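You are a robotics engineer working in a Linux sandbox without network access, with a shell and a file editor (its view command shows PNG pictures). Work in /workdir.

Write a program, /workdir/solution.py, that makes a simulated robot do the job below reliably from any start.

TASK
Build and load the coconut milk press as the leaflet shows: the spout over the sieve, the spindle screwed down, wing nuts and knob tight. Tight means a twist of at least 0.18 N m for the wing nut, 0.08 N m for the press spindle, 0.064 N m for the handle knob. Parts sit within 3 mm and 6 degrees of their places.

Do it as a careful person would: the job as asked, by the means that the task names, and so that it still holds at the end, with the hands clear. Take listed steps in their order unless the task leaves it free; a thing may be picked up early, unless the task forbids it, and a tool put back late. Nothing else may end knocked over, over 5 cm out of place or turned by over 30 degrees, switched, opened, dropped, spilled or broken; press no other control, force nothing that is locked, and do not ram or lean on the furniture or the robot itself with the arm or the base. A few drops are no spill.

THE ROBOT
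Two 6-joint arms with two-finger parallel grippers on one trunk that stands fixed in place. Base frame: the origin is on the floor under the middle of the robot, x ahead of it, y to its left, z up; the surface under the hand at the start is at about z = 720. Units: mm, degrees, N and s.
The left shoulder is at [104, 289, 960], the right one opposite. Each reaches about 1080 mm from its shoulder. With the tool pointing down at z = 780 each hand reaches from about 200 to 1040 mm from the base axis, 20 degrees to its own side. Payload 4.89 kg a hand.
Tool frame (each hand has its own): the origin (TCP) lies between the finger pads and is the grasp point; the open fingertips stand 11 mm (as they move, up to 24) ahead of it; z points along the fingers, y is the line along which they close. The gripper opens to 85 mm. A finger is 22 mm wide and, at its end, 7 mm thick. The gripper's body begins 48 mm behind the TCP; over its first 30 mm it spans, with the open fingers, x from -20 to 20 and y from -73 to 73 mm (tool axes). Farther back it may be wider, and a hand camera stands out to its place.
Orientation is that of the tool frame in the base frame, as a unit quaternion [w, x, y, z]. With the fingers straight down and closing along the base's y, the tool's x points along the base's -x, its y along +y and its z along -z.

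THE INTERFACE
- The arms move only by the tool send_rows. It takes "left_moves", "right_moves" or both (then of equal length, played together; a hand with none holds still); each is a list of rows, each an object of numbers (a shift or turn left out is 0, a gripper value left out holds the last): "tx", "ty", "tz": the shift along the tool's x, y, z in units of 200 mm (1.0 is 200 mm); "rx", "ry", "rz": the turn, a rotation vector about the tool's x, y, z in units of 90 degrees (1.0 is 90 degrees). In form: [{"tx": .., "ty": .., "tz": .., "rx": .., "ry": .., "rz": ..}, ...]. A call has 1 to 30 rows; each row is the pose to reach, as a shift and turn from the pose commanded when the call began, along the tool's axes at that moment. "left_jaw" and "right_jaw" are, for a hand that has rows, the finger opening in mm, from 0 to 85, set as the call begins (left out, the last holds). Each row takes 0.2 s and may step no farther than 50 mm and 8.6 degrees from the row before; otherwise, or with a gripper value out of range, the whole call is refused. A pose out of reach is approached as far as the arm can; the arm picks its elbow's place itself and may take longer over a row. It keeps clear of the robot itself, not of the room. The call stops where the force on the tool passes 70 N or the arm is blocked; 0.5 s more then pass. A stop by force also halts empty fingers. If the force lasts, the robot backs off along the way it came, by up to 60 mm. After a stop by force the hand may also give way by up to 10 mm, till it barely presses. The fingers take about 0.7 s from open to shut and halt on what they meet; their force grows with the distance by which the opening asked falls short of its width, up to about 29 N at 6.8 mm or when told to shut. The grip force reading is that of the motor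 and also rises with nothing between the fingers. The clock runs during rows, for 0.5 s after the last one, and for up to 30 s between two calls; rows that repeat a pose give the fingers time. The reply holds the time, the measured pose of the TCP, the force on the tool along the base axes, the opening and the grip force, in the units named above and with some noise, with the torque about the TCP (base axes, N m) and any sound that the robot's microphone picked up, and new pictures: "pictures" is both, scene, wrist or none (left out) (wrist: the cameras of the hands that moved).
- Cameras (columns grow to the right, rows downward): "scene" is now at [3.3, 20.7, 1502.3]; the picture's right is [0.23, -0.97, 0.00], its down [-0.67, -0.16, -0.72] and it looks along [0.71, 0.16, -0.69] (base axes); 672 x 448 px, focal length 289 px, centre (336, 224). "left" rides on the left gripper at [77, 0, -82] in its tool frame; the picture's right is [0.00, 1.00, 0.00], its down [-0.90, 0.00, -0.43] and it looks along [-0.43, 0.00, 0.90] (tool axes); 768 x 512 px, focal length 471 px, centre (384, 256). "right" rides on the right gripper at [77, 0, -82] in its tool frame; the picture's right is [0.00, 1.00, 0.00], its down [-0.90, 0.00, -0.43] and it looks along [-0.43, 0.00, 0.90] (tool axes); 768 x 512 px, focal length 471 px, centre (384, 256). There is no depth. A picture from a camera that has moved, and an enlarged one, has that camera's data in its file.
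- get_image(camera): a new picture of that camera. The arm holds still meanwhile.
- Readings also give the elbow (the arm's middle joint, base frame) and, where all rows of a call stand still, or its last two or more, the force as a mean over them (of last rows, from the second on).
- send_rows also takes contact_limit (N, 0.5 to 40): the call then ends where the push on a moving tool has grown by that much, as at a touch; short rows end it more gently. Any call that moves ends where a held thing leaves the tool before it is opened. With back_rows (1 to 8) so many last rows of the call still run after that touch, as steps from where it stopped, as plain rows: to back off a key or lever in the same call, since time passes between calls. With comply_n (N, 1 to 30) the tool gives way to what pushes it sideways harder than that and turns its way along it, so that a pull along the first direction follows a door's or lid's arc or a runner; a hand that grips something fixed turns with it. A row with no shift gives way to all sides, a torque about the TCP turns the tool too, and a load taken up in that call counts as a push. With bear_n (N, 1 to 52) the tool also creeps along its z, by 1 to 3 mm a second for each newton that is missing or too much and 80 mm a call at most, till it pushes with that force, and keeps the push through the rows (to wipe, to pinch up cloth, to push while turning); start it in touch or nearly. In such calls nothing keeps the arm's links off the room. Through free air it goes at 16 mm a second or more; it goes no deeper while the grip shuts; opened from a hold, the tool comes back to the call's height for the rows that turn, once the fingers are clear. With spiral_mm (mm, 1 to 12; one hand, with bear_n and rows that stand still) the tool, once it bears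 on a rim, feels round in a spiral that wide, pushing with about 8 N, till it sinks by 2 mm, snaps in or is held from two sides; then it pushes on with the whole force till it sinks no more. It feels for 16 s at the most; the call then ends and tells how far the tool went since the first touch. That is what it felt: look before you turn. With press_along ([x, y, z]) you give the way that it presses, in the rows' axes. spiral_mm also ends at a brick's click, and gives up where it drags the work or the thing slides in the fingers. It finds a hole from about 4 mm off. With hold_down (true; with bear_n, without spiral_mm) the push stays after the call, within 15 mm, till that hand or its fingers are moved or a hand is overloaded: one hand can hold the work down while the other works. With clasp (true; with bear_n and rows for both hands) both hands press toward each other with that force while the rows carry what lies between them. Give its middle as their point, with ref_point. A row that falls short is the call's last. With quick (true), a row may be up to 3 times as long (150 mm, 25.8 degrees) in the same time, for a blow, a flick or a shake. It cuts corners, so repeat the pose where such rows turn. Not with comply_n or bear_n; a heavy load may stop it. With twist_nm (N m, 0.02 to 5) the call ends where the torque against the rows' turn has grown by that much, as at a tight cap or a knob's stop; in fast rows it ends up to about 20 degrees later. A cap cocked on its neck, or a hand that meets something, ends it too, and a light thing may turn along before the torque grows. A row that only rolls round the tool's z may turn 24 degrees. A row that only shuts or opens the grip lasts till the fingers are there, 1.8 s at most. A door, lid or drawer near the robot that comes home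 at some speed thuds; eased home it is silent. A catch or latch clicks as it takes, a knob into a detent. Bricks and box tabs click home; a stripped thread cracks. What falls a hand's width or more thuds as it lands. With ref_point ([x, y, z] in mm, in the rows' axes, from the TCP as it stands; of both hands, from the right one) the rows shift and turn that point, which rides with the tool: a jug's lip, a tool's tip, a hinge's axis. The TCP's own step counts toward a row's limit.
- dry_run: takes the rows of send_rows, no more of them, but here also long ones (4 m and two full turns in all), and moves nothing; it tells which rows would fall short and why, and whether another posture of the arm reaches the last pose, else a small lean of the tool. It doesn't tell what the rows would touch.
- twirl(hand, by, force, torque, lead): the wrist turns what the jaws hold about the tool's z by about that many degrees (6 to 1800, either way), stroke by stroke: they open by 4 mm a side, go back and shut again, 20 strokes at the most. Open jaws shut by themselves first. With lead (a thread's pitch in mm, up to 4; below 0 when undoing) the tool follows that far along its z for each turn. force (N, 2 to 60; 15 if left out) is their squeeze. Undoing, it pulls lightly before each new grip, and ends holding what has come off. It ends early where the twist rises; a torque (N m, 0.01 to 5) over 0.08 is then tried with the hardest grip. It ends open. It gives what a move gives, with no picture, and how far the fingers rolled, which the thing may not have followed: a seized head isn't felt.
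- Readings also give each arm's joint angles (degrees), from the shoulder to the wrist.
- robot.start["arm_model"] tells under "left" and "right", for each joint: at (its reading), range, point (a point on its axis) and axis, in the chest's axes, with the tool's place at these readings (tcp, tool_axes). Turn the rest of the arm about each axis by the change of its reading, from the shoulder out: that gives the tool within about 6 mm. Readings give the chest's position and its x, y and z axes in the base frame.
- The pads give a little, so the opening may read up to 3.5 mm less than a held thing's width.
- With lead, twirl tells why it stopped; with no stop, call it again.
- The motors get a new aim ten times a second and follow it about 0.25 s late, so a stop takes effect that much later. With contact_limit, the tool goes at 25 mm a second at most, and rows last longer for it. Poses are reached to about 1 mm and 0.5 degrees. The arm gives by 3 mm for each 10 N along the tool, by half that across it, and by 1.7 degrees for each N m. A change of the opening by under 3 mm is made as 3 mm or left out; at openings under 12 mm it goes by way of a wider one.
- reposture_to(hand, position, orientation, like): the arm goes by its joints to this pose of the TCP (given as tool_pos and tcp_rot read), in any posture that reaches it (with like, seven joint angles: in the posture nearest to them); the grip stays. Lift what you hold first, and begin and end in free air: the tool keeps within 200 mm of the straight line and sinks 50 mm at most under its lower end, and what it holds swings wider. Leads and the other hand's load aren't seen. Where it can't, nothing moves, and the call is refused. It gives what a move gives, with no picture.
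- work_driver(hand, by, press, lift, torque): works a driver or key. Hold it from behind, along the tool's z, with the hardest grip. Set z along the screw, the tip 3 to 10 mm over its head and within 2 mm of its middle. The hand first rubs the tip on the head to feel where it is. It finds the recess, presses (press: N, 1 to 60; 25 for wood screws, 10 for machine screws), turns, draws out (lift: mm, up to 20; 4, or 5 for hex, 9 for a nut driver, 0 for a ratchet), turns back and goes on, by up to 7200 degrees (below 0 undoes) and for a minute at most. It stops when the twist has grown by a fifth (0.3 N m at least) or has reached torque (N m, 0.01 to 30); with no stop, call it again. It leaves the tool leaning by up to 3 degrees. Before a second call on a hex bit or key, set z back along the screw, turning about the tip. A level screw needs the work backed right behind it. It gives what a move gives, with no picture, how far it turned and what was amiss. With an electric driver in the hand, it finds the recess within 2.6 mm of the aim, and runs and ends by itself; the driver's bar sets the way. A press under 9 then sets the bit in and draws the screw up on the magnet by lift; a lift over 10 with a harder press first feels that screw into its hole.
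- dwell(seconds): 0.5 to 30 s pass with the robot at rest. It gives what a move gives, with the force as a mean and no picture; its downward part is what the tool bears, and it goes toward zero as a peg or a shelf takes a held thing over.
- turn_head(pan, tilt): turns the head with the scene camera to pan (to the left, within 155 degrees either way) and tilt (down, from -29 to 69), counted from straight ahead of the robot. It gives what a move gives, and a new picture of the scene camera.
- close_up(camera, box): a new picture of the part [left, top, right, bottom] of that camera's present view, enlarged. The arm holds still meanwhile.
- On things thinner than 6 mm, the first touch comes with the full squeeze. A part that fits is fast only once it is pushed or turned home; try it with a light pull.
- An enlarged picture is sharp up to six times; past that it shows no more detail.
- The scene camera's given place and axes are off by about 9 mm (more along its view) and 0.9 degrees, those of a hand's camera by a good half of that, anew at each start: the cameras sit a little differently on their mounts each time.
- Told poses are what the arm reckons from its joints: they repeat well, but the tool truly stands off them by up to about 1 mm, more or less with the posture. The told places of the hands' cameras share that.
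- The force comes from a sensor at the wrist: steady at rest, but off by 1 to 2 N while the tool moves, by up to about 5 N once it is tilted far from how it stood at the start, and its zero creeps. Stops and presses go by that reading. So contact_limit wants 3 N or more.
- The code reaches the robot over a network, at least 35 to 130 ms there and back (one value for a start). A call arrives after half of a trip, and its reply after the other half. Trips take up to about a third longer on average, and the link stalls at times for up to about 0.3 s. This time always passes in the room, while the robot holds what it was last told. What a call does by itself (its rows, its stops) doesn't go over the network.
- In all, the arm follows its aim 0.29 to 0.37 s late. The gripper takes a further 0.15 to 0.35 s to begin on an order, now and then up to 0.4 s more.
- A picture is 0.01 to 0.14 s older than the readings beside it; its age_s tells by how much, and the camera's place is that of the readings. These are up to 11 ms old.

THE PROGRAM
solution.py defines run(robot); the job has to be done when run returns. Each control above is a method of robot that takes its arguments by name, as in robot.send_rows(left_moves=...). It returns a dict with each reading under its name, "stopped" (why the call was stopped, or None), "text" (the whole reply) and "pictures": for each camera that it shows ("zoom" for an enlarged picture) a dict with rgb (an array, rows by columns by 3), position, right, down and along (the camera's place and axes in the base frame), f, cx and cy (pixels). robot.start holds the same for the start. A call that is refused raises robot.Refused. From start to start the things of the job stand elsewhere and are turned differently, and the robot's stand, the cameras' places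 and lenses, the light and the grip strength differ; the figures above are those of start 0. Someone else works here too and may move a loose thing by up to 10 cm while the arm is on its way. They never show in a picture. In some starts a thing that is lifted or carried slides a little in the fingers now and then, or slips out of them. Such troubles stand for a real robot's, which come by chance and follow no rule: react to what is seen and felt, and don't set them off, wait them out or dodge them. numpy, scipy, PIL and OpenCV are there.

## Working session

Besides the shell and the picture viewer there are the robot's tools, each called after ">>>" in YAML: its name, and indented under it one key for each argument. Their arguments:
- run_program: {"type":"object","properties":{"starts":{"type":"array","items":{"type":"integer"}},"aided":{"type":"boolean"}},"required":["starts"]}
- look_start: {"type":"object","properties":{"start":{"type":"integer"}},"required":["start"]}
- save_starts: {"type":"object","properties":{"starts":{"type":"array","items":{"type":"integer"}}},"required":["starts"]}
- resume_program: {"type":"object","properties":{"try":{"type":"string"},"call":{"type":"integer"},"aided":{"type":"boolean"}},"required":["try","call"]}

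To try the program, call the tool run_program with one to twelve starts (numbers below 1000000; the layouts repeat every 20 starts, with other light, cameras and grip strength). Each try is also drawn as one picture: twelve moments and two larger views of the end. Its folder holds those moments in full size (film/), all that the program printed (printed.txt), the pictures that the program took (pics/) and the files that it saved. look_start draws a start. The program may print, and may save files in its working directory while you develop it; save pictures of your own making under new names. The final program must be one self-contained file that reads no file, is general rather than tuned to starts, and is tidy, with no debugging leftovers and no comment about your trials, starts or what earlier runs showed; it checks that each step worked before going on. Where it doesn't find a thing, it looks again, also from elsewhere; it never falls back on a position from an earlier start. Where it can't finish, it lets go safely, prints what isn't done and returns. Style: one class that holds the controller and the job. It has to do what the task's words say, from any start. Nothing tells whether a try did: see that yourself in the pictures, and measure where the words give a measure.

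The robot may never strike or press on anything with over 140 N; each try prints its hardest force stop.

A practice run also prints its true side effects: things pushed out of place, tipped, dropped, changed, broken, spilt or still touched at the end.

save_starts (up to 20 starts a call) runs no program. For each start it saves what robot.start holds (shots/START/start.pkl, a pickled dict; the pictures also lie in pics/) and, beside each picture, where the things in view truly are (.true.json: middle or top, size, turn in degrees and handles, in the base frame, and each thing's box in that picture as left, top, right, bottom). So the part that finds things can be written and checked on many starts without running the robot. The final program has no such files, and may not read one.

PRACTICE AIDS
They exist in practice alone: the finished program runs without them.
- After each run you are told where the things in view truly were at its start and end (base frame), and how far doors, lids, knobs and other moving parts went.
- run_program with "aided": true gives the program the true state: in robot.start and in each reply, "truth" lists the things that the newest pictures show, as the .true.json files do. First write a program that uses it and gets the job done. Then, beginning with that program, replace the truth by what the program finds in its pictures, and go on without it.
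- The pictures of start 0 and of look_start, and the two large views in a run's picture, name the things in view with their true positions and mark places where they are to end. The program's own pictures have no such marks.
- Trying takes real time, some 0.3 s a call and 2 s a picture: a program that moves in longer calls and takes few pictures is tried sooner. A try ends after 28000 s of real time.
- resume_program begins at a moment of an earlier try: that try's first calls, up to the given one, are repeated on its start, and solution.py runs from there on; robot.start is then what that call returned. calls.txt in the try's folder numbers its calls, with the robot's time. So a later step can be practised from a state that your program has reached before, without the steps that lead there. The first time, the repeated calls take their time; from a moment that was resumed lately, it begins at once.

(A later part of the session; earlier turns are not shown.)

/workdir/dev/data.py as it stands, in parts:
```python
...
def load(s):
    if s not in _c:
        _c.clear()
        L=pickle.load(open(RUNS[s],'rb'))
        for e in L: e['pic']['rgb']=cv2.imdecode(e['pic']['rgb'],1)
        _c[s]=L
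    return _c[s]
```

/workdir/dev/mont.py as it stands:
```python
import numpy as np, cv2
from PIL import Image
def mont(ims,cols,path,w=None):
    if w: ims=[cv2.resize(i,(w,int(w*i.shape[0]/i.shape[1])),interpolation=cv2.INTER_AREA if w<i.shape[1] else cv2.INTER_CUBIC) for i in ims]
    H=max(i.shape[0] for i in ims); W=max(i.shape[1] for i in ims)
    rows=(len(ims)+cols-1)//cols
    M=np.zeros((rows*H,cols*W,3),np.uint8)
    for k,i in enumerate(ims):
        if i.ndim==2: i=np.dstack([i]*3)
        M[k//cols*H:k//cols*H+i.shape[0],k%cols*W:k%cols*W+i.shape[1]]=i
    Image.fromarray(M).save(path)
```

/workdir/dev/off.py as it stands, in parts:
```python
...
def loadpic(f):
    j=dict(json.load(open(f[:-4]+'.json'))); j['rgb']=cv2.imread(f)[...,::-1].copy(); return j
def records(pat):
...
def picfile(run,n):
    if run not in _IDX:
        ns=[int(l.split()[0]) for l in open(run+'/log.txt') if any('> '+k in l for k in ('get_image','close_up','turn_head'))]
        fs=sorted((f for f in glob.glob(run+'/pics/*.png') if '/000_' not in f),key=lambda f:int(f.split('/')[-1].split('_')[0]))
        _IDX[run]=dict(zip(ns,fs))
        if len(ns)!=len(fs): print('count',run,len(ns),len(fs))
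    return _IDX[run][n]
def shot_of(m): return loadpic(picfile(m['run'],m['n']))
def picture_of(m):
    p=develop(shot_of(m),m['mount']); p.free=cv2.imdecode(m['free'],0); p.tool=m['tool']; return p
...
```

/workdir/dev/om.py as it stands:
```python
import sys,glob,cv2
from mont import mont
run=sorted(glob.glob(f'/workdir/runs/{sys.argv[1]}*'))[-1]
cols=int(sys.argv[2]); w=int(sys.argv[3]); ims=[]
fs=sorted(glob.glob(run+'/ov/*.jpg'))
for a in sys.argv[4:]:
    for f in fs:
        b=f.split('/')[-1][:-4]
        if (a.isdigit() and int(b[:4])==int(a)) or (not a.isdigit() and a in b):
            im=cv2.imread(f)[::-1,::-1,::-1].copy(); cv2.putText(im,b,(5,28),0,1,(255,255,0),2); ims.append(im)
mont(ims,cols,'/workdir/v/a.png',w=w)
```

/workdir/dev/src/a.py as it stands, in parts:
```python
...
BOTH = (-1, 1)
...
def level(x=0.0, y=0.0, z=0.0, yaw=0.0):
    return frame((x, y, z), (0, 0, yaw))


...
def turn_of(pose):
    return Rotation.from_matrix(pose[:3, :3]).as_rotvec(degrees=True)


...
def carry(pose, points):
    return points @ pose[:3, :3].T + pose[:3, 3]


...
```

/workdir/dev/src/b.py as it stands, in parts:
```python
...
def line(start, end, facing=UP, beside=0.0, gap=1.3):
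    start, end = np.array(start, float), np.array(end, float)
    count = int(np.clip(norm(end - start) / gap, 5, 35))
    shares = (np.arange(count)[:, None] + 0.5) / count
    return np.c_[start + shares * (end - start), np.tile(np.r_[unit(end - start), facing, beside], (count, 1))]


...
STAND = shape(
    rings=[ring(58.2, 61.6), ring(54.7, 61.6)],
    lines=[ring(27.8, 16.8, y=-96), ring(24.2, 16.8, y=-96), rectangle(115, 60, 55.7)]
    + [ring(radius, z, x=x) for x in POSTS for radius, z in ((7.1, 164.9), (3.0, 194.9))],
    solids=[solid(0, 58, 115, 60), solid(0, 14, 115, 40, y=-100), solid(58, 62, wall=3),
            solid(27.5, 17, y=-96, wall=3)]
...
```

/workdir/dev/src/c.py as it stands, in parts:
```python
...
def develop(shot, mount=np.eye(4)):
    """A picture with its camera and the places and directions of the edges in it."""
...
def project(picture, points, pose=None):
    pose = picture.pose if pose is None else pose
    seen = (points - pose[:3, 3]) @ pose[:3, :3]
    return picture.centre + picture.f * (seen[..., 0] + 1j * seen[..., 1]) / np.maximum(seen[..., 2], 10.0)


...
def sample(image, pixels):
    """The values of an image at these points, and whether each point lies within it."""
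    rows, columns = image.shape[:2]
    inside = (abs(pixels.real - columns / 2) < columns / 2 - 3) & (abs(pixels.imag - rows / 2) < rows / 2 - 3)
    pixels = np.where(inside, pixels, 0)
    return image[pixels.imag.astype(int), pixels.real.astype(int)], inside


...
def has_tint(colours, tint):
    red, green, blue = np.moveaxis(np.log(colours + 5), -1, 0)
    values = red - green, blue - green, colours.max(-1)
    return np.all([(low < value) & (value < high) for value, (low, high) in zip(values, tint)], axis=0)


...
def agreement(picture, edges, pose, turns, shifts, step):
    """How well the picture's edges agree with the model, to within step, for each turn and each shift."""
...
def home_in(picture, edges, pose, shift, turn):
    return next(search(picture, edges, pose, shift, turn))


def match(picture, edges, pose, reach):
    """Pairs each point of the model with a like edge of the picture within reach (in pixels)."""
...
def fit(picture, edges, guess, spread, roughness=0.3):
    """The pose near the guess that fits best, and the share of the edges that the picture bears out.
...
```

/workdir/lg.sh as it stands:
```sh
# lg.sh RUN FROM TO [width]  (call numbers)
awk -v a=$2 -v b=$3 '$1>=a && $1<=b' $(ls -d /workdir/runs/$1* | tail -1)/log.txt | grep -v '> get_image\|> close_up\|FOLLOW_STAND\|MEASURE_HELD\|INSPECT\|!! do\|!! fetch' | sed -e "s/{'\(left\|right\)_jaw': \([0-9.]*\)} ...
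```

```bash
cd /workdir; bash lg.sh 030_start52 0 16 150; bash lg.sh 030_start58 30 62 150 | grep -v "^ *[0-9]* [0-9.]* >"; cd dev; python3 om.py 030_start52 3 560 6 8; cp ../v/a.png ../v/b.png; python3 om.py 030_start58 3 560 stand >/dev/null; ls ../runs/030_start58/ov | head -30 | tr '\n' ' '; ls ../runs/030_start52/ov | head -5;  ls ../runs/030_start52/pics | head -12 | tr '\n' ' '
```

```text
 0 0.0 PARK left
 1 2.7 > l 10 jaw85.0 [559.8 560.3 1080.1] j7=-30 w=85.2 F[0.1 -0.4 0.0] T[0.06 0.03 0.00] 
 1 2.7 PARK right
 2 5.0 > r 8 jaw85.0 [560.2 -560.2 1079.5] j7=-31 w=85.2 F[0.0 -0.4 -0.3] T[0.04 0.00 0.02] 
 2 5.0 FIND_TRAYS
 3 6.2 > turn_head 
 3 6.2 FIND_STAND right
 4 9.9 > r 14 [773.0 -33.4 1101.1] j7=0 w=85.2 F[-0.4 -0.2 -0.1] T[0.03 -0.05 0.03] 
 6 14.8 > r 16 [780.0 2.5 1101.3] j7=123 w=85.2 F[-0.7 -0.1 0.0] T[0.00 -0.08 0.00] 
 8 21.2 > r 23 [858.9 -82.9 1089.4] j7=-62 w=85.2 F[-0.6 0.3 0.1] T[-0.04 -0.04 0.00] 
 10 26.1 > r 16 [694.7 18.9 1102.4] j7=63 w=85.2 F[0.4 -0.7 -0.2] T[0.11 0.04 0.01] 
 11 26.1 !! find_stand the stand is not to be seen
 11 26.1 CLEAR_HANDS
 11 26.1 PARK left
 12 28.3 > l 2 jaw85.0 [559.8 560.2 1079.7] j7=-31 w=85.2 F[0.1 0.0 -0.1] T[0.00 0.04 0.01] 
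 12 28.3 PARK right
 13 32.0 > r 15 jaw85.0 [559.5 -560.8 1078.7] j7=-31 w=85.2 F[-0.1 0.1 -0.4] T[0.00 -0.01 0.03] 
 13 32.0 FIND_TRAYS
 14 33.1 > turn_head 
 14 33.1 FIND_STAND right
 15 36.7 > r 14 [771.0 -31.9 1097.3] j7=-0 w=85.2 F[-0.3 0.0 -0.4] T[-0.01 -0.06 0.00] 
 30 58.1 stand None (880.6 84.0 720.0 y91.5) sup 0.88 TRUE (880.0 83.3 720.0 y91.0)
 30 58.1 mount [0.05 0.30 5.24] [-0.32 0.12 0.46]
 30 58.1 SURVEY left
 32 62.3 loose beaker (725.3 337.3 724.0 y-0.0) pan (910.6 462.2 724.0 y-94.1) dish (905.8 332.0 724.0 y-0.0) cylinder (751.0 500.6 724.0 y-0.0) bundl
 32 62.3 DO catch beaker
 32 62.3 FETCH catch beaker
 32 62.3 SURVEY left
 34 65.2 loose beaker (725.4 337.4 724.0 y-0.0) sieve (806.5 334.1 724.0 y-0.0) pan (910.5 462.4 724.0 y-89.8) dish (905.8 332.1 724.0 y-0.0) cylinder
 34 65.2 PICK_UP catch beaker
 36 70.3 measure catch beaker exp (725.4 337.4 724.0 y-0.0) got (725.8 337.2 724.0 y-0.0) sup 0.79 TRUE (726.0 337.0 724.0 y-97.0)
 43 81.2 PUT_IN left catch beaker
 46 89.8 measure catch beaker exp (975.9 85.7 761.6 y-178.2 t0.5) got (976.8 85.6 761.6 y-178.2 t0.5) sup 0.71 TRUE (977.0 86.0 761.0 y85.0)
 46 89.8 held [-10.4 0.1 40.9] [-0.0 156.0 -0.0]
 47 89.8 stand False (880.6 84.0 720.0 y91.5) sup 0.71 TRUE (880.0 83.3 720.0 y91.0)
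 47 89.8 FIND_STAND left
 49 96.4 stand True (880.6 84.1 720.2 y91.4) sup 0.78 TRUE (880.0 83.3 720.0 y91.0)
 51 104.3 measure catch beaker exp (977.0 85.2 761.9 y-178.2 t0.2) got (979.6 83.8 761.8 y-178.4 t5.0) sup 0.73 TRUE (978.0 85.0 759.0 y82.0) tilt 5
 51 104.3 held [-8.0 1.6 42.1] [0.5 160.4 -3.3]
 52 104.3 stand False (880.6 84.1 720.2 y91.4) sup 0.14 TRUE (880.0 83.3 720.0 y91.0)
 52 104.3 FIND_STAND left
 54 111.0 stand True (880.5 84.1 720.1 y91.5) sup 0.77 TRUE (880.0 83.3 720.0 y91.0)
 54 111.0 !! put_in the stand does not show from over its place
 54 111.0 CLEAR_HANDS
 54 111.0 SET_DOWN left
 56 115.4 measure catch beaker exp (728.3 336.9 752.6 y-0.1 t0.7) got (728.3 337.0 752.6 y-0.1 t0.7) sup 0.72 TRUE (728.0 337.0 752.0 y-100.0) tilt 1
 56 115.4 held [-8.1 1.6 42.1] [0.5 160.4 -3.3]
 61 126.2 DO catch beaker
 61 126.2 FETCH catch beaker
 61 126.2 SURVEY left
0007_stand.jpg 0036_beaker.jpg 0046_beaker.jpg 0047_stand.jpg 0049_stand.jpg 0051_beaker.jpg 0052_stand.jpg 0054_stand.jpg 0056_beaker.jpg 0065_beaker.jpg 0071_beaker.jpg 0072_stand.jpg 0081_stand.jpg 0082_beaker.jpg 0086_sieve.jpg 0088_sieve.jpg 0098_sieve.jpg 0099_stand.jpg 0101_stand.jpg 0103_sieve.jpg 0104_stand.jpg 0106_stand.jpg 0108_sieve.jpg 0118_sieve.jpg 0120_sieve.jpg 0130_sieve.jpg 0131_stand.jpg 0133_stand.jpg 0135_sieve.jpg 0136_stand.jpg 000_left.json 000_left.png 000_right.json 000_right.png 000_scene.json 000_scene.png 003_scene.json 003_scene.png 005_right.json 005_right.png 008_right.json 008_right.png Traceback (most recent call last):
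  File "/workdir/dev/om.py", line 11, in <module>
    mont(ims,cols,'/workdir/v/a.png',w=w)
    ~~~~^^^^^^^^^^^^^^^^^^^^^^^^^^^^^^^^^
  File "/workdir/dev/mont.py", line 5, in mont
    H=max(i.shape[0] for i in ims); W=max(i.shape[1] for i in ims)
ValueError: max() iterable argument is empty
ls: cannot access '../runs/030_start52/ov': No such file or directory
```

```bash
cd /workdir/dev; python3 - <<'E'
from off import *
ims=[loadpic(picfile('/workdir/runs/030_start52',n))['rgb'][::-1,::-1].copy() for n in (5,7,9)]
ims+=[cv2.imread('/workdir/runs/030_start58/ov/%s.jpg'%f)[::-1,::-1,::-1].copy() for f in ('0047_stand','0052_stand','0099_stand')]
mont(ims,3,'/workdir/v/a.png',560)
E
bash ../lg.sh 030_start58 43 51 150
```

```text
 43 81.2 > l 6 cl9 [732.7 337.2 793.1] j7=-4 w=54.4 F[0.2 -1.8 -2.9] T[0.20 0.18 -0.09] 
 43 81.2 PUT_IN left catch beaker
 44 88.0 > l 30 [969.6 85.8 977.0] j7=-166 w=54.4 F[-0.5 1.7 0.3] T[-0.21 -0.02 -0.11] 
 45 89.8 > l 5 [969.9 86.0 803.1] j7=-166 w=54.4 F[-0.2 1.6 -0.3] T[-0.19 -0.02 -0.10] 
 46 89.8 measure catch beaker exp (975.9 85.7 761.6 y-178.2 t0.5) got (976.8 85.6 761.6 y-178.2 t0.5) sup 0.71 TRUE (977.0 86.0 761.0 y85.0)
 46 89.8 held [-10.4 0.1 40.9] [-0.0 156.0 -0.0]
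 47 89.8 stand False (880.6 84.0 720.0 y91.5) sup 0.71 TRUE (880.0 83.3 720.0 y91.0)
 47 89.8 FIND_STAND left
 48 96.4 > l 26 [808.7 124.6 1098.1] j7=-0 w=54.0 F[0.0 0.2 -0.7] T[-0.03 -0.02 0.00] 
 49 96.4 stand True (880.6 84.1 720.2 y91.4) sup 0.78 TRUE (880.0 83.3 720.0 y91.0)
 50 104.3 > l 26 [970.1 86.3 803.5] j7=-166 w=54.0 F[-0.4 1.0 -0.5] T[-0.11 -0.04 -0.05] 
 51 104.3 measure catch beaker exp (977.0 85.2 761.9 y-178.2 t0.2) got (979.6 83.8 761.8 y-178.4 t5.0) sup 0.73 TRUE (978.0 85.0 759.0 y82.0) tilt 5
 51 104.3 held [-8.0 1.6 42.1] [0.5 160.4 -3.3]
```

View /workdir/v/a.png

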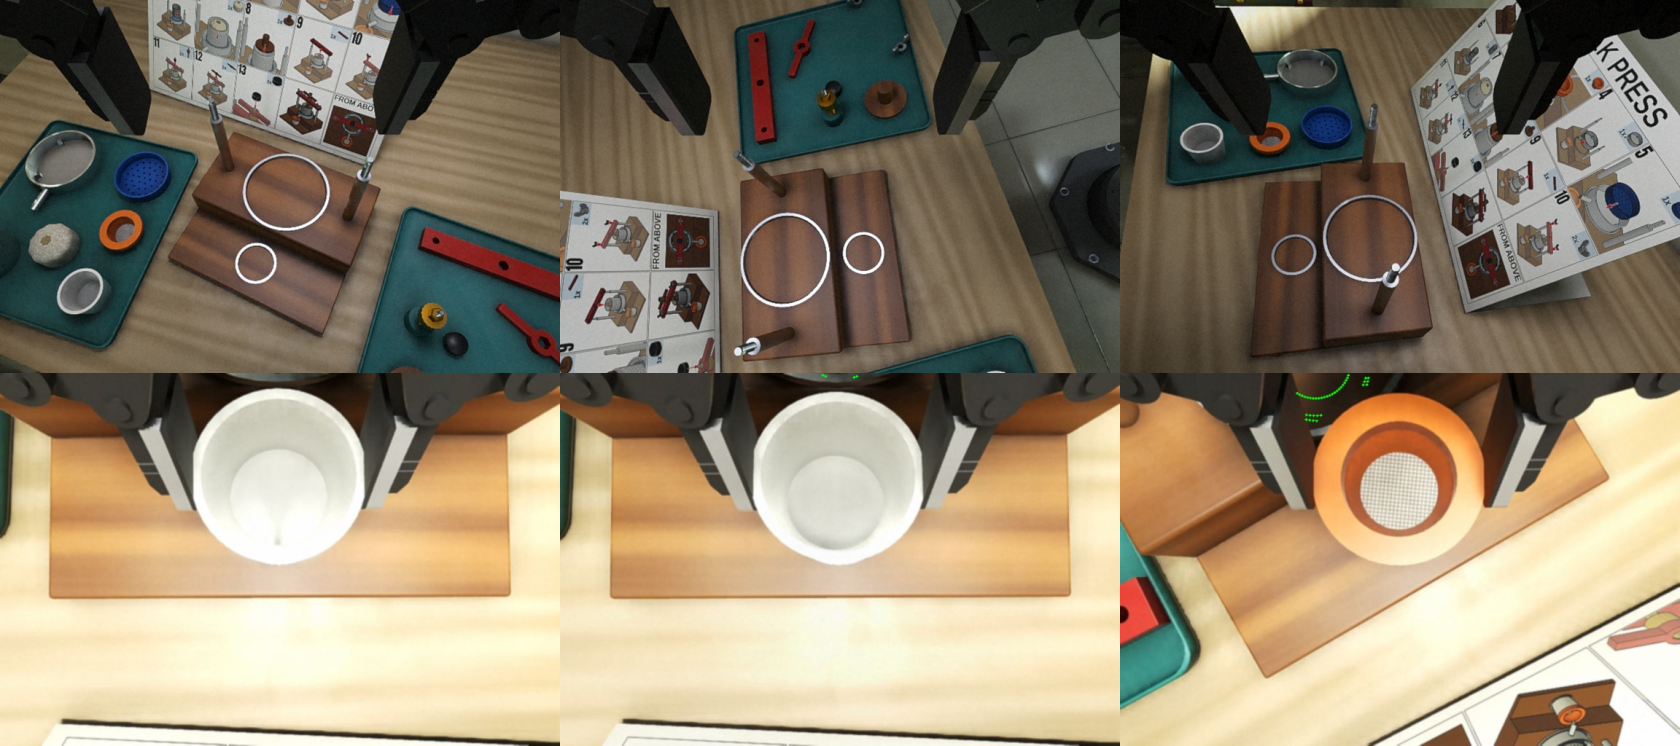

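```bash
cd /workdir/dev; cat >> off.py <<'E'
def detects(pat):
    for run in sorted(glob.glob(f'/workdir/runs/{pat}*')):
        try: f=open(run+'/detects.pkl','rb')
        except OSError: continue
        while True:
            try: m=pickle.load(f)
            except EOFError: break
            m['run']=run; m['id']=run.split('/')[-1].replace('_start','/')+':%d'%m['n']
            m['trues']=[level(*t['centre'][:2],t['foot_top_z'][0],t['yaw'])@level(0,{'drip pan':17,'press stand':40}.get(t['name'],0)) for t in m['truth']]
            yield m
E
python3 - <<'E'
from off import *
ims=[]
for m in list(detects('030_start52'))[:4]:
    p=picture_of(m); T=m['trues'][0]
    g=home_in(p,STAND.edges,T,(15,15,0),(0,0,3)); P,s=fit(p,STAND.edges,g,(2,2,0,0,0,3))
    g=home_in(p,STAND.edges,T,(15,15,20),(0,0,3)); Q,s2=fit(p,STAND.edges,g,(5,5,5,1,1,2))
    c=np.median(sample(p.rgb,project(p,carry(P,STAND.probe)))[0],axis=0)
    print(m['id'],len(m['got']),'flat %.2f'%s,(P-T)[:3,3].round(1),'free %.2f'%s2,(Q-T)[:3,3].round(1),turn_of(Q@inv(T)).round(1),c,has_tint(c,STAND.tint),'rings',agreement(p,STAND.rings,P,[(0,0,0)],np.zeros((1,3)),5.8))
E
```

```text
030/52:5 0 flat 0.37 [-3.3  4.4  0. ] free 0.82 [  1.3   7.3 -13.9] [-0.2 -0.   0.2] [130.38359  90.37724  68.61609] True rings [[0.93834775]]
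030/52:7 0 flat 0.33 [ 5. -2.  0.] free 0.85 [  6.8  -2.5 -13.7] [0.1 0.2 0.3] [124.30889   88.652245  73.40315 ] True rings [[0.92574852]]
030/52:9 0 flat 0.34 [-4.4 -2.2  0. ] free 0.78 [ -2.7   6.9 -15.2] [ 0.1 -0.2  0.3] [108.982     73.28958   53.933167] True rings [[0.84949094]]
030/52:11 0 flat 0.36 [-1.5  4.4  0. ] free 0.82 [  5.6   3.4 -14.9] [-0.   0.3  0.3] [111.2233    73.8893    52.748775] True rings [[0.95776851]]
```

```bash
cd /workdir/dev; python3 - <<'E'
from off import *
R=[]
for pat in ('030_start58','030_start48','030_start40','028_start21'):
  for m in list(records(pat))[:6]:
    if m['kind']=='stand':
        q=dict(m); q['n']=m['n']-1; p=develop(shot_of(q),m['mount'])
        L=[l for l in open(m['run']+'/log.txt') if l.split()[0]==str(m['n']-1) and ' stand True' in l][0]
        v=L.split('(')[1].split(); P=level(float(v[0]),float(v[1]),float(v[2]),float(v[3][1:]))
        R.append((p,P))
print(len(R))
res=[]
for a in (114,114.5,115,115.5):
  for b in (139,139.5,140,140.5):
    for z in (10,11,11.7,12.5,13.3,14):
        E=np.vstack([line((s*a,-137,z),(s*a,-66,z)) for s in BOTH]+[line((-112,-b,z),(112,-b,z))])
        res.append((np.mean([match(p,E,P,1.3).support for p,P in R]),a,b,z))
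res.sort(reverse=True); print(np.round(res[:5],2))
E
```

```text
4
[[  0.72 114.5  139.    13.3 ]
 [  0.71 115.   139.    12.5 ]
 [  0.71 114.5  139.5   13.3 ]
 [  0.68 115.5  139.    11.7 ]
 [  0.68 115.   139.5   12.5 ]]
```

```bash
cd /workdir; grep -n "!!\|DO " runs/030_start49/log.txt | sed 's/  */ /g' | cut -d' ' -f2- | tail -14 | tr '\n' ';'; echo; n=$(grep "DO second" runs/030_start49/log.txt | head -1 | awk '{print $1}'); bash lg.sh 030_start49 $((n+6)) $((n+32)) 165
```

```text
312 527.0 DO second wing nut;382 624.5 !! put_in it does not go into its place;382 624.5 !! do it does not go into its place;389 638.0 DO second wing nut;399 654.9 !! pick_up the fingers did not close on it;399 654.9 !! fetch the fingers did not close on it;399 654.9 !! do the fingers did not close on it;400 657.4 DO second wing nut;509 844.3 DO press spindle;624 1104.9 DO turning handle;656 1156.0 DO handle knob;658 1161.3 !! fetch no hand can get at it;658 1161.3 !! do no hand can get at it;658 1161.3 DO handle knob;
 318 540.9 > r 2 [691.7 -306.9 776.6] j7=34 w=26.5 F[-0.4 0.3 2.4] T[-0.17 -0.14 -0.01] 
 319 543.4 > r 9 cl4 [692.1 -307.9 752.3] j7=34 w=26.5 F[-0.9 0.5 2.7] T[-0.20 -0.23 -0.03] 
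 320 544.5 > r 2 cl4 [692.1 -307.9 752.4] j7=34 w=26.5 F[-1.1 0.4 2.6] T[-0.18 -0.24 -0.04] 
 321 545.6 > r 2 cl4 [691.2 -307.2 752.5] j7=34 w=26.5 F[-0.6 0.2 2.1] T[-0.14 -0.15 -0.03] 
 322 546.7 > r 2 cl4 [692.1 -307.8 751.4] j7=34 w=26.5 F[-0.7 0.5 2.3] T[-0.19 -0.17 0.00] 
 323 548.2 > r 1 jaw0.0 [692.1 -307.8 751.5] j7=34 w=16.7 F[-0.6 0.2 2.7] T[-0.16 -0.19 -0.02] 
 324 550.2 > r 6 cl9 [691.6 -307.7 779.4] j7=34 w=16.7 F[-0.2 -0.2 1.9] T[-0.11 -0.13 -0.03] 
 324 550.2 PUT_IN right second wing nut
 325 553.6 > r 9 [879.6 -93.0 966.9] j7=73 w=16.7 F[-1.2 0.4 0.8] T[-0.10 -0.14 -0.07] 
 326 553.6 measure wing nut exp (876.1 -80.8 939.7 y-72.3 t0.5) got (876.5 -80.8 939.7 y-72.9 t0.5) sup 0.86 TRUE (875.0 -81.0 940.0 y-73.0)
 326 553.6 held [-6.2 0.3 29.3] [-0.7 144.1 -0.2]
 327 553.6 stand True (872.7 5.3 719.2 y-87.3) sup 0.70 TRUE (872.0 4.4 720.0 y-88.0)
 328 556.3 > r 2 [879.8 -94.0 948.3] j7=72 w=16.7 F[-1.2 0.6 1.9] T[-0.20 -0.17 -0.07] 
 329 557.4 > r 2 cl4 [881.0 -93.8 944.3] j7=72 w=16.7 F[-1.5 1.0 1.7] T[-0.24 -0.20 -0.09] 
 330 558.5 > r 2 cl4 [880.0 -95.0 944.5] j7=72 w=16.7 F[-1.3 0.5 1.7] T[-0.16 -0.18 -0.08] 
 331 559.6 > r 2 cl4 [880.7 -93.9 944.4] j7=72 w=16.7 F[-1.3 0.4 1.6] T[-0.15 -0.18 -0.08] 
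 332 560.7 > r 2 cl4 [879.8 -93.8 944.2] j7=72 w=16.7 F[-0.8 0.6 1.8] T[-0.20 -0.13 -0.04] 
 333 562.9 > r 10 cl4 [880.9 -98.2 940.8] j7=72 w=4.0 F[-2.8 -5.9 8.9] T[-0.19 -0.14 -0.06] STOP row 8 touch
 334 564.4 > r 8 cl4 [880.9 -98.1 940.9] j7=72 w=4.0 F[-2.4 0.2 2.5] T[-0.19 -0.18 -0.08] STOP row 5 touch
 335 565.5 > r 2 cl4 [881.1 -98.1 940.9] j7=72 w=4.0 F[-0.5 0.2 1.0] T[-0.17 -0.19 -0.10] STOP row 2 touch
 336 566.5 > r 8 cl4 [881.1 -98.0 940.9] j7=72 w=4.0 F[-1.2 0.0 1.8] T[-0.20 -0.19 -0.06] STOP row 2 touch
 337 567.7 > r 3 cl4 [881.2 -98.0 940.9] j7=72 w=4.0 F[-1.4 0.2 1.1] T[-0.21 -0.21 -0.08] STOP row 3 touch
 338 568.8 > r 8 cl4 [881.2 -97.9 940.9] j7=72 w=4.0 F[-1.9 -0.1 2.1] T[-0.24 -0.20 -0.07] STOP row 2 touch
 339 570.0 > r 3 cl4 [881.1 -97.9 940.9] j7=72 w=4.0 F[-1.5 -0.7 1.4] T[-0.14 -0.12 -0.07] STOP row 3 touch
 340 571.0 > r 8 cl4 [881.1 -97.9 940.9] j7=72 w=4.0 F[-1.5 -0.6 1.4] T[-0.16 -0.14 -0.06] STOP row 2 touch
 341 572.1 > r 2 cl4 [881.1 -97.6 941.2] j7=72 w=4.0 F[-0.7 0.6 1.7] T[-0.16 -0.11 -0.03] STOP row 2 touch
 342 573.2 > r 8 cl4 [881.1 -97.4 941.3] j7=72 w=4.0 F[-1.2 -0.3 1.2] T[-0.12 -0.17 -0.09] STOP row 2 touch
 343 574.4 > r 2 cl4 [880.8 -97.4 942.5] j7=72 w=4.0 F[-1.3 -0.2 1.7] T[-0.18 -0.21 -0.10] STOP row 2 touch
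 344 575.6 > r 9 cl4 [880.8 -97.3 942.3] j7=72 w=4.0 F[-0.8 -2.7 1.2] T[-0.21 -0.17 -0.07] STOP row 3 touch
```

```bash
cd /workdir; bash lg.sh 030_start49 382 412 175 | grep -v "> r [0-9]* cl4"; bash lg.sh 030_start49 656 672 190 | grep -v "> r"; n=$(grep "DO handle knob" runs/030_start40/log.txt | head -1 | awk '{print $1}'); bash lg.sh 030_start40 $n $((n+8)) 190 | grep -v "> r"
```

```text
 382 624.5 > r 3 cl9 [882.2 -99.8 952.6] j7=74 w=4.0 F[-1.5 0.3 1.2] T[-0.11 -0.20 -0.11] 
 382 624.5 !! put_in it does not go into its place
 382 624.5 CLEAR_HANDS
 382 624.5 SET_DOWN right
 383 628.3 > r 15 [693.3 -310.6 781.6] j7=35 w=4.0 F[-0.8 -0.1 2.7] T[-0.14 -0.22 -0.05] 
 384 628.3 measure wing nut exp (683.8 -297.6 754.1 y-50.7 t0.1) got (684.3 -298.3 754.1 y-50.5 t0.1) sup 0.62 TRUE (683.0 -298.0 749.0 y-51.0) tilt 1
 384 628.3 held [-3.7 0.2 31.1] [1.5 144.1 0.5]
 385 629.9 > r 2 [693.2 -310.9 779.4] j7=36 w=4.0 F[-1.1 -0.1 2.8] T[-0.17 -0.26 -0.08] 
 387 633.3 > r 1 jaw26.7 [694.0 -309.5 756.7] j7=35 w=26.8 F[-0.6 0.5 3.0] T[-0.22 -0.22 0.00] 
 388 635.5 > r 7 cl9 [693.6 -310.5 790.3] j7=35 w=26.8 F[-1.2 0.1 1.6] T[-0.09 -0.21 -0.08] 
 389 638.0 > r 9 cl9 [693.7 -310.4 830.5] j7=35 w=26.8 F[-1.1 0.3 1.8] T[-0.11 -0.21 -0.05] 
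 389 638.0 DO second wing nut
 389 638.0 FETCH second wing nut
 389 638.0 SURVEY right
 390 640.6 > r 9 jaw85.0 [765.7 -284.8 1031.8] j7=-0 w=84.8 F[-0.8 0.4 0.8] T[-0.07 -0.10 0.01] 
 391 640.6 loose knob (794.1 -203.4 724.0 y-0.0) nut (685.0 -296.6 724.0 y-33.3) spindle (801.6 -196.4 724.0 y-19.9) handle (825.9 -376.2 724.0 y0.1) tray (809.0 -282.4 720.0 
 391 640.6 PICK_UP wing nut
 392 644.9 > r 7 jaw26.7 [692.3 -300.4 806.7] j7=26 w=26.8 F[0.1 0.4 2.1] T[-0.10 -0.08 0.03] 
 393 644.9 measure wing nut exp (685.0 -296.6 724.0 y-33.3) got (685.0 -296.8 724.0 y-51.1) sup 0.84 TRUE (684.0 -297.0 724.0 y-51.0)
 394 647.4 > r 4 jaw26.7 [692.4 -306.1 806.3] j7=35 w=26.8 F[-0.7 0.8 2.6] T[-0.23 -0.22 0.00] 
 395 647.4 measure wing nut exp (685.0 -296.8 724.0 y-51.1) got (684.8 -297.0 724.0 y-51.0) sup 0.87 TRUE (684.0 -297.0 724.0 y-51.0)
 396 649.1 > r 2 [692.2 -306.1 776.6] j7=35 w=26.8 F[-0.5 0.2 3.0] T[-0.18 -0.21 -0.01] 
 398 653.1 > r 1 jaw0.0 [693.4 -307.5 755.0] j7=35 w=4.0 F[0.3 -1.9 8.4] T[-0.09 -0.06 0.03] 
 399 654.9 > r 1 jaw26.7 [693.4 -307.4 755.0] j7=35 w=26.8 F[-0.7 0.8 2.3] T[-0.20 -0.19 0.02] 
 399 654.9 !! pick_up the fingers did not close on it
 399 654.9 CLEAR_HANDS
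 400 657.4 > r 9 cl9 [692.0 -306.3 792.4] j7=35 w=26.8 F[-0.9 0.4 2.0] T[-0.15 -0.19 -0.02] 
 400 657.4 DO second wing nut
 400 657.4 FETCH second wing nut
 400 657.4 SURVEY right
 401 659.9 > r 9 jaw85.0 [766.2 -283.6 1031.4] j7=-0 w=84.8 F[-0.5 0.3 0.0] T[-0.03 -0.08 0.01] 
 402 659.9 loose knob (794.1 -203.4 724.0 y-0.0) nut (682.6 -292.4 724.0 y-50.8) spindle (801.9 -196.3 724.0 y-26.2) handle (826.1 -376.2 724.0 y0.7) tray (809.3 -282.3 720.0 
 402 659.9 PICK_UP wing nut
 403 664.4 > r 9 jaw26.7 [688.8 -301.1 805.9] j7=38 w=26.5 F[-0.7 0.6 2.4] T[-0.17 -0.18 0.01] 
 404 664.4 measure wing nut exp (682.6 -292.4 724.0 y-50.8) got (682.4 -292.6 724.0 y-51.1) sup 0.88 TRUE (681.0 -293.0 724.0 y-51.0)
 405 666.2 > r 2 [689.2 -300.4 778.6] j7=38 w=26.5 F[-1.1 0.6 2.4] T[-0.18 -0.23 -0.02] 
 407 670.0 > r 1 jaw0.0 [688.9 -300.3 751.8] j7=38 w=16.7 F[-1.0 0.3 2.3] T[-0.12 -0.22 -0.03] 
 408 671.9 > r 6 cl9 [688.7 -300.3 780.1] j7=38 w=16.7 F[-1.2 0.3 1.7] T[-0.12 -0.23 -0.05] 
 408 671.9 PUT_IN right second wing nut
 409 674.5 > r 9 [881.2 -93.1 967.7] j7=76 w=16.7 F[-1.4 0.5 1.2] T[-0.14 -0.19 -0.07] 
 410 674.5 measure wing nut exp (878.1 -82.9 940.3 y-72.4 t0.3) got (878.4 -82.8 940.3 y-72.4 t0.3) sup 0.86 TRUE (878.0 -83.0 940.0 y-72.0)
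 410 674.5 held [-5.0 0.3 29.1] [0.1 150.2 -0.3]
 411 674.5 stand True (872.6 5.4 719.3 y-87.3) sup 0.65 TRUE (871.9 5.1 720.0 y-87.0)
 412 676.4 > r 2 [878.7 -92.2 948.8] j7=76 w=16.7 F[-1.6 1.1 1.5] T[-0.21 -0.23 -0.07] 
 656 1156.0 measure turning handle exp (873.1 6.2 922.5 y-140.9) got (873.2 6.4 922.5 y-140.8) sup 0.86 TRUE (872.0 6.0 923.0 y39.0)
 656 1156.0 DO handle knob
 656 1156.0 FETCH handle knob
 656 1156.0 SURVEY right
 658 1161.3 loose knob (794.1 -203.4 724.0 y-0.0) tray (808.9 -281.9 720.0 y-87.7)
 658 1161.3 PICK_UP handle knob
 658 1161.3 PICK_UP handle knob
 658 1161.3 CLEAR_HANDS
 658 1161.3 DO handle knob
 658 1161.3 FETCH handle knob
 658 1161.3 SURVEY right
 660 1165.5 loose tray (809.0 -282.2 720.0 y-87.7)
 660 1165.5 SURVEY right
 662 1170.7 loose knob (673.3 -461.4 720.0 y-0.0) tray (809.7 -282.9 720.0 y-88.1)
 662 1170.7 PICK_UP handle knob
 664 1176.1 measure handle knob exp (673.3 -461.4 720.0 y-0.0) got (673.7 -461.0 720.0 y-0.0) sup 0.81 TRUE (673.0 -461.0 720.0 y-47.0)
 668 1183.2 PUT_IN right handle knob
 670 1186.8 measure handle knob exp (871.8 6.9 971.6 y-42.1 t0.3) got (872.2 6.3 971.6 y-42.1 t0.3) sup 0.81 TRUE (871.0 6.0 972.0 y-89.0)
 670 1186.8 held [-3.0 0.4 28.4] [82.4 142.0 12.5]
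 671 1186.8 stand True (872.9 5.4 719.3 y-87.2) sup 0.63 TRUE (871.9 5.1 720.0 y-87.0)
 573 998.0 measure turning handle exp (792.5 113.4 922.3 y-10.9) got (792.9 113.6 922.3 y-10.8) sup 0.85 TRUE (792.0 114.0 923.0 y-11.0)
 573 998.0 DO handle knob
 573 998.0 FETCH handle knob
 573 998.0 PICK_UP handle knob
 573 998.0 PICK_UP handle knob
 573 998.0 CLEAR_HANDS
 573 998.0 DO handle knob
 573 998.0 FETCH handle knob
 573 998.0 SURVEY right
 575 1006.7 loose tray (746.7 -124.4 720.0 y-86.3)
 575 1006.7 SURVEY right
 577 1011.9 loose knob (626.6 -220.1 724.0 y-0.0) tray (747.4 -125.1 720.0 y-86.2)
 577 1011.9 PICK_UP handle knob
 579 1017.4 measure handle knob exp (626.6 -220.1 724.0 y-0.0) got (627.3 -219.3 724.0 y-0.0) sup 0.81 TRUE (626.0 -219.0 724.0 y118.0)
```

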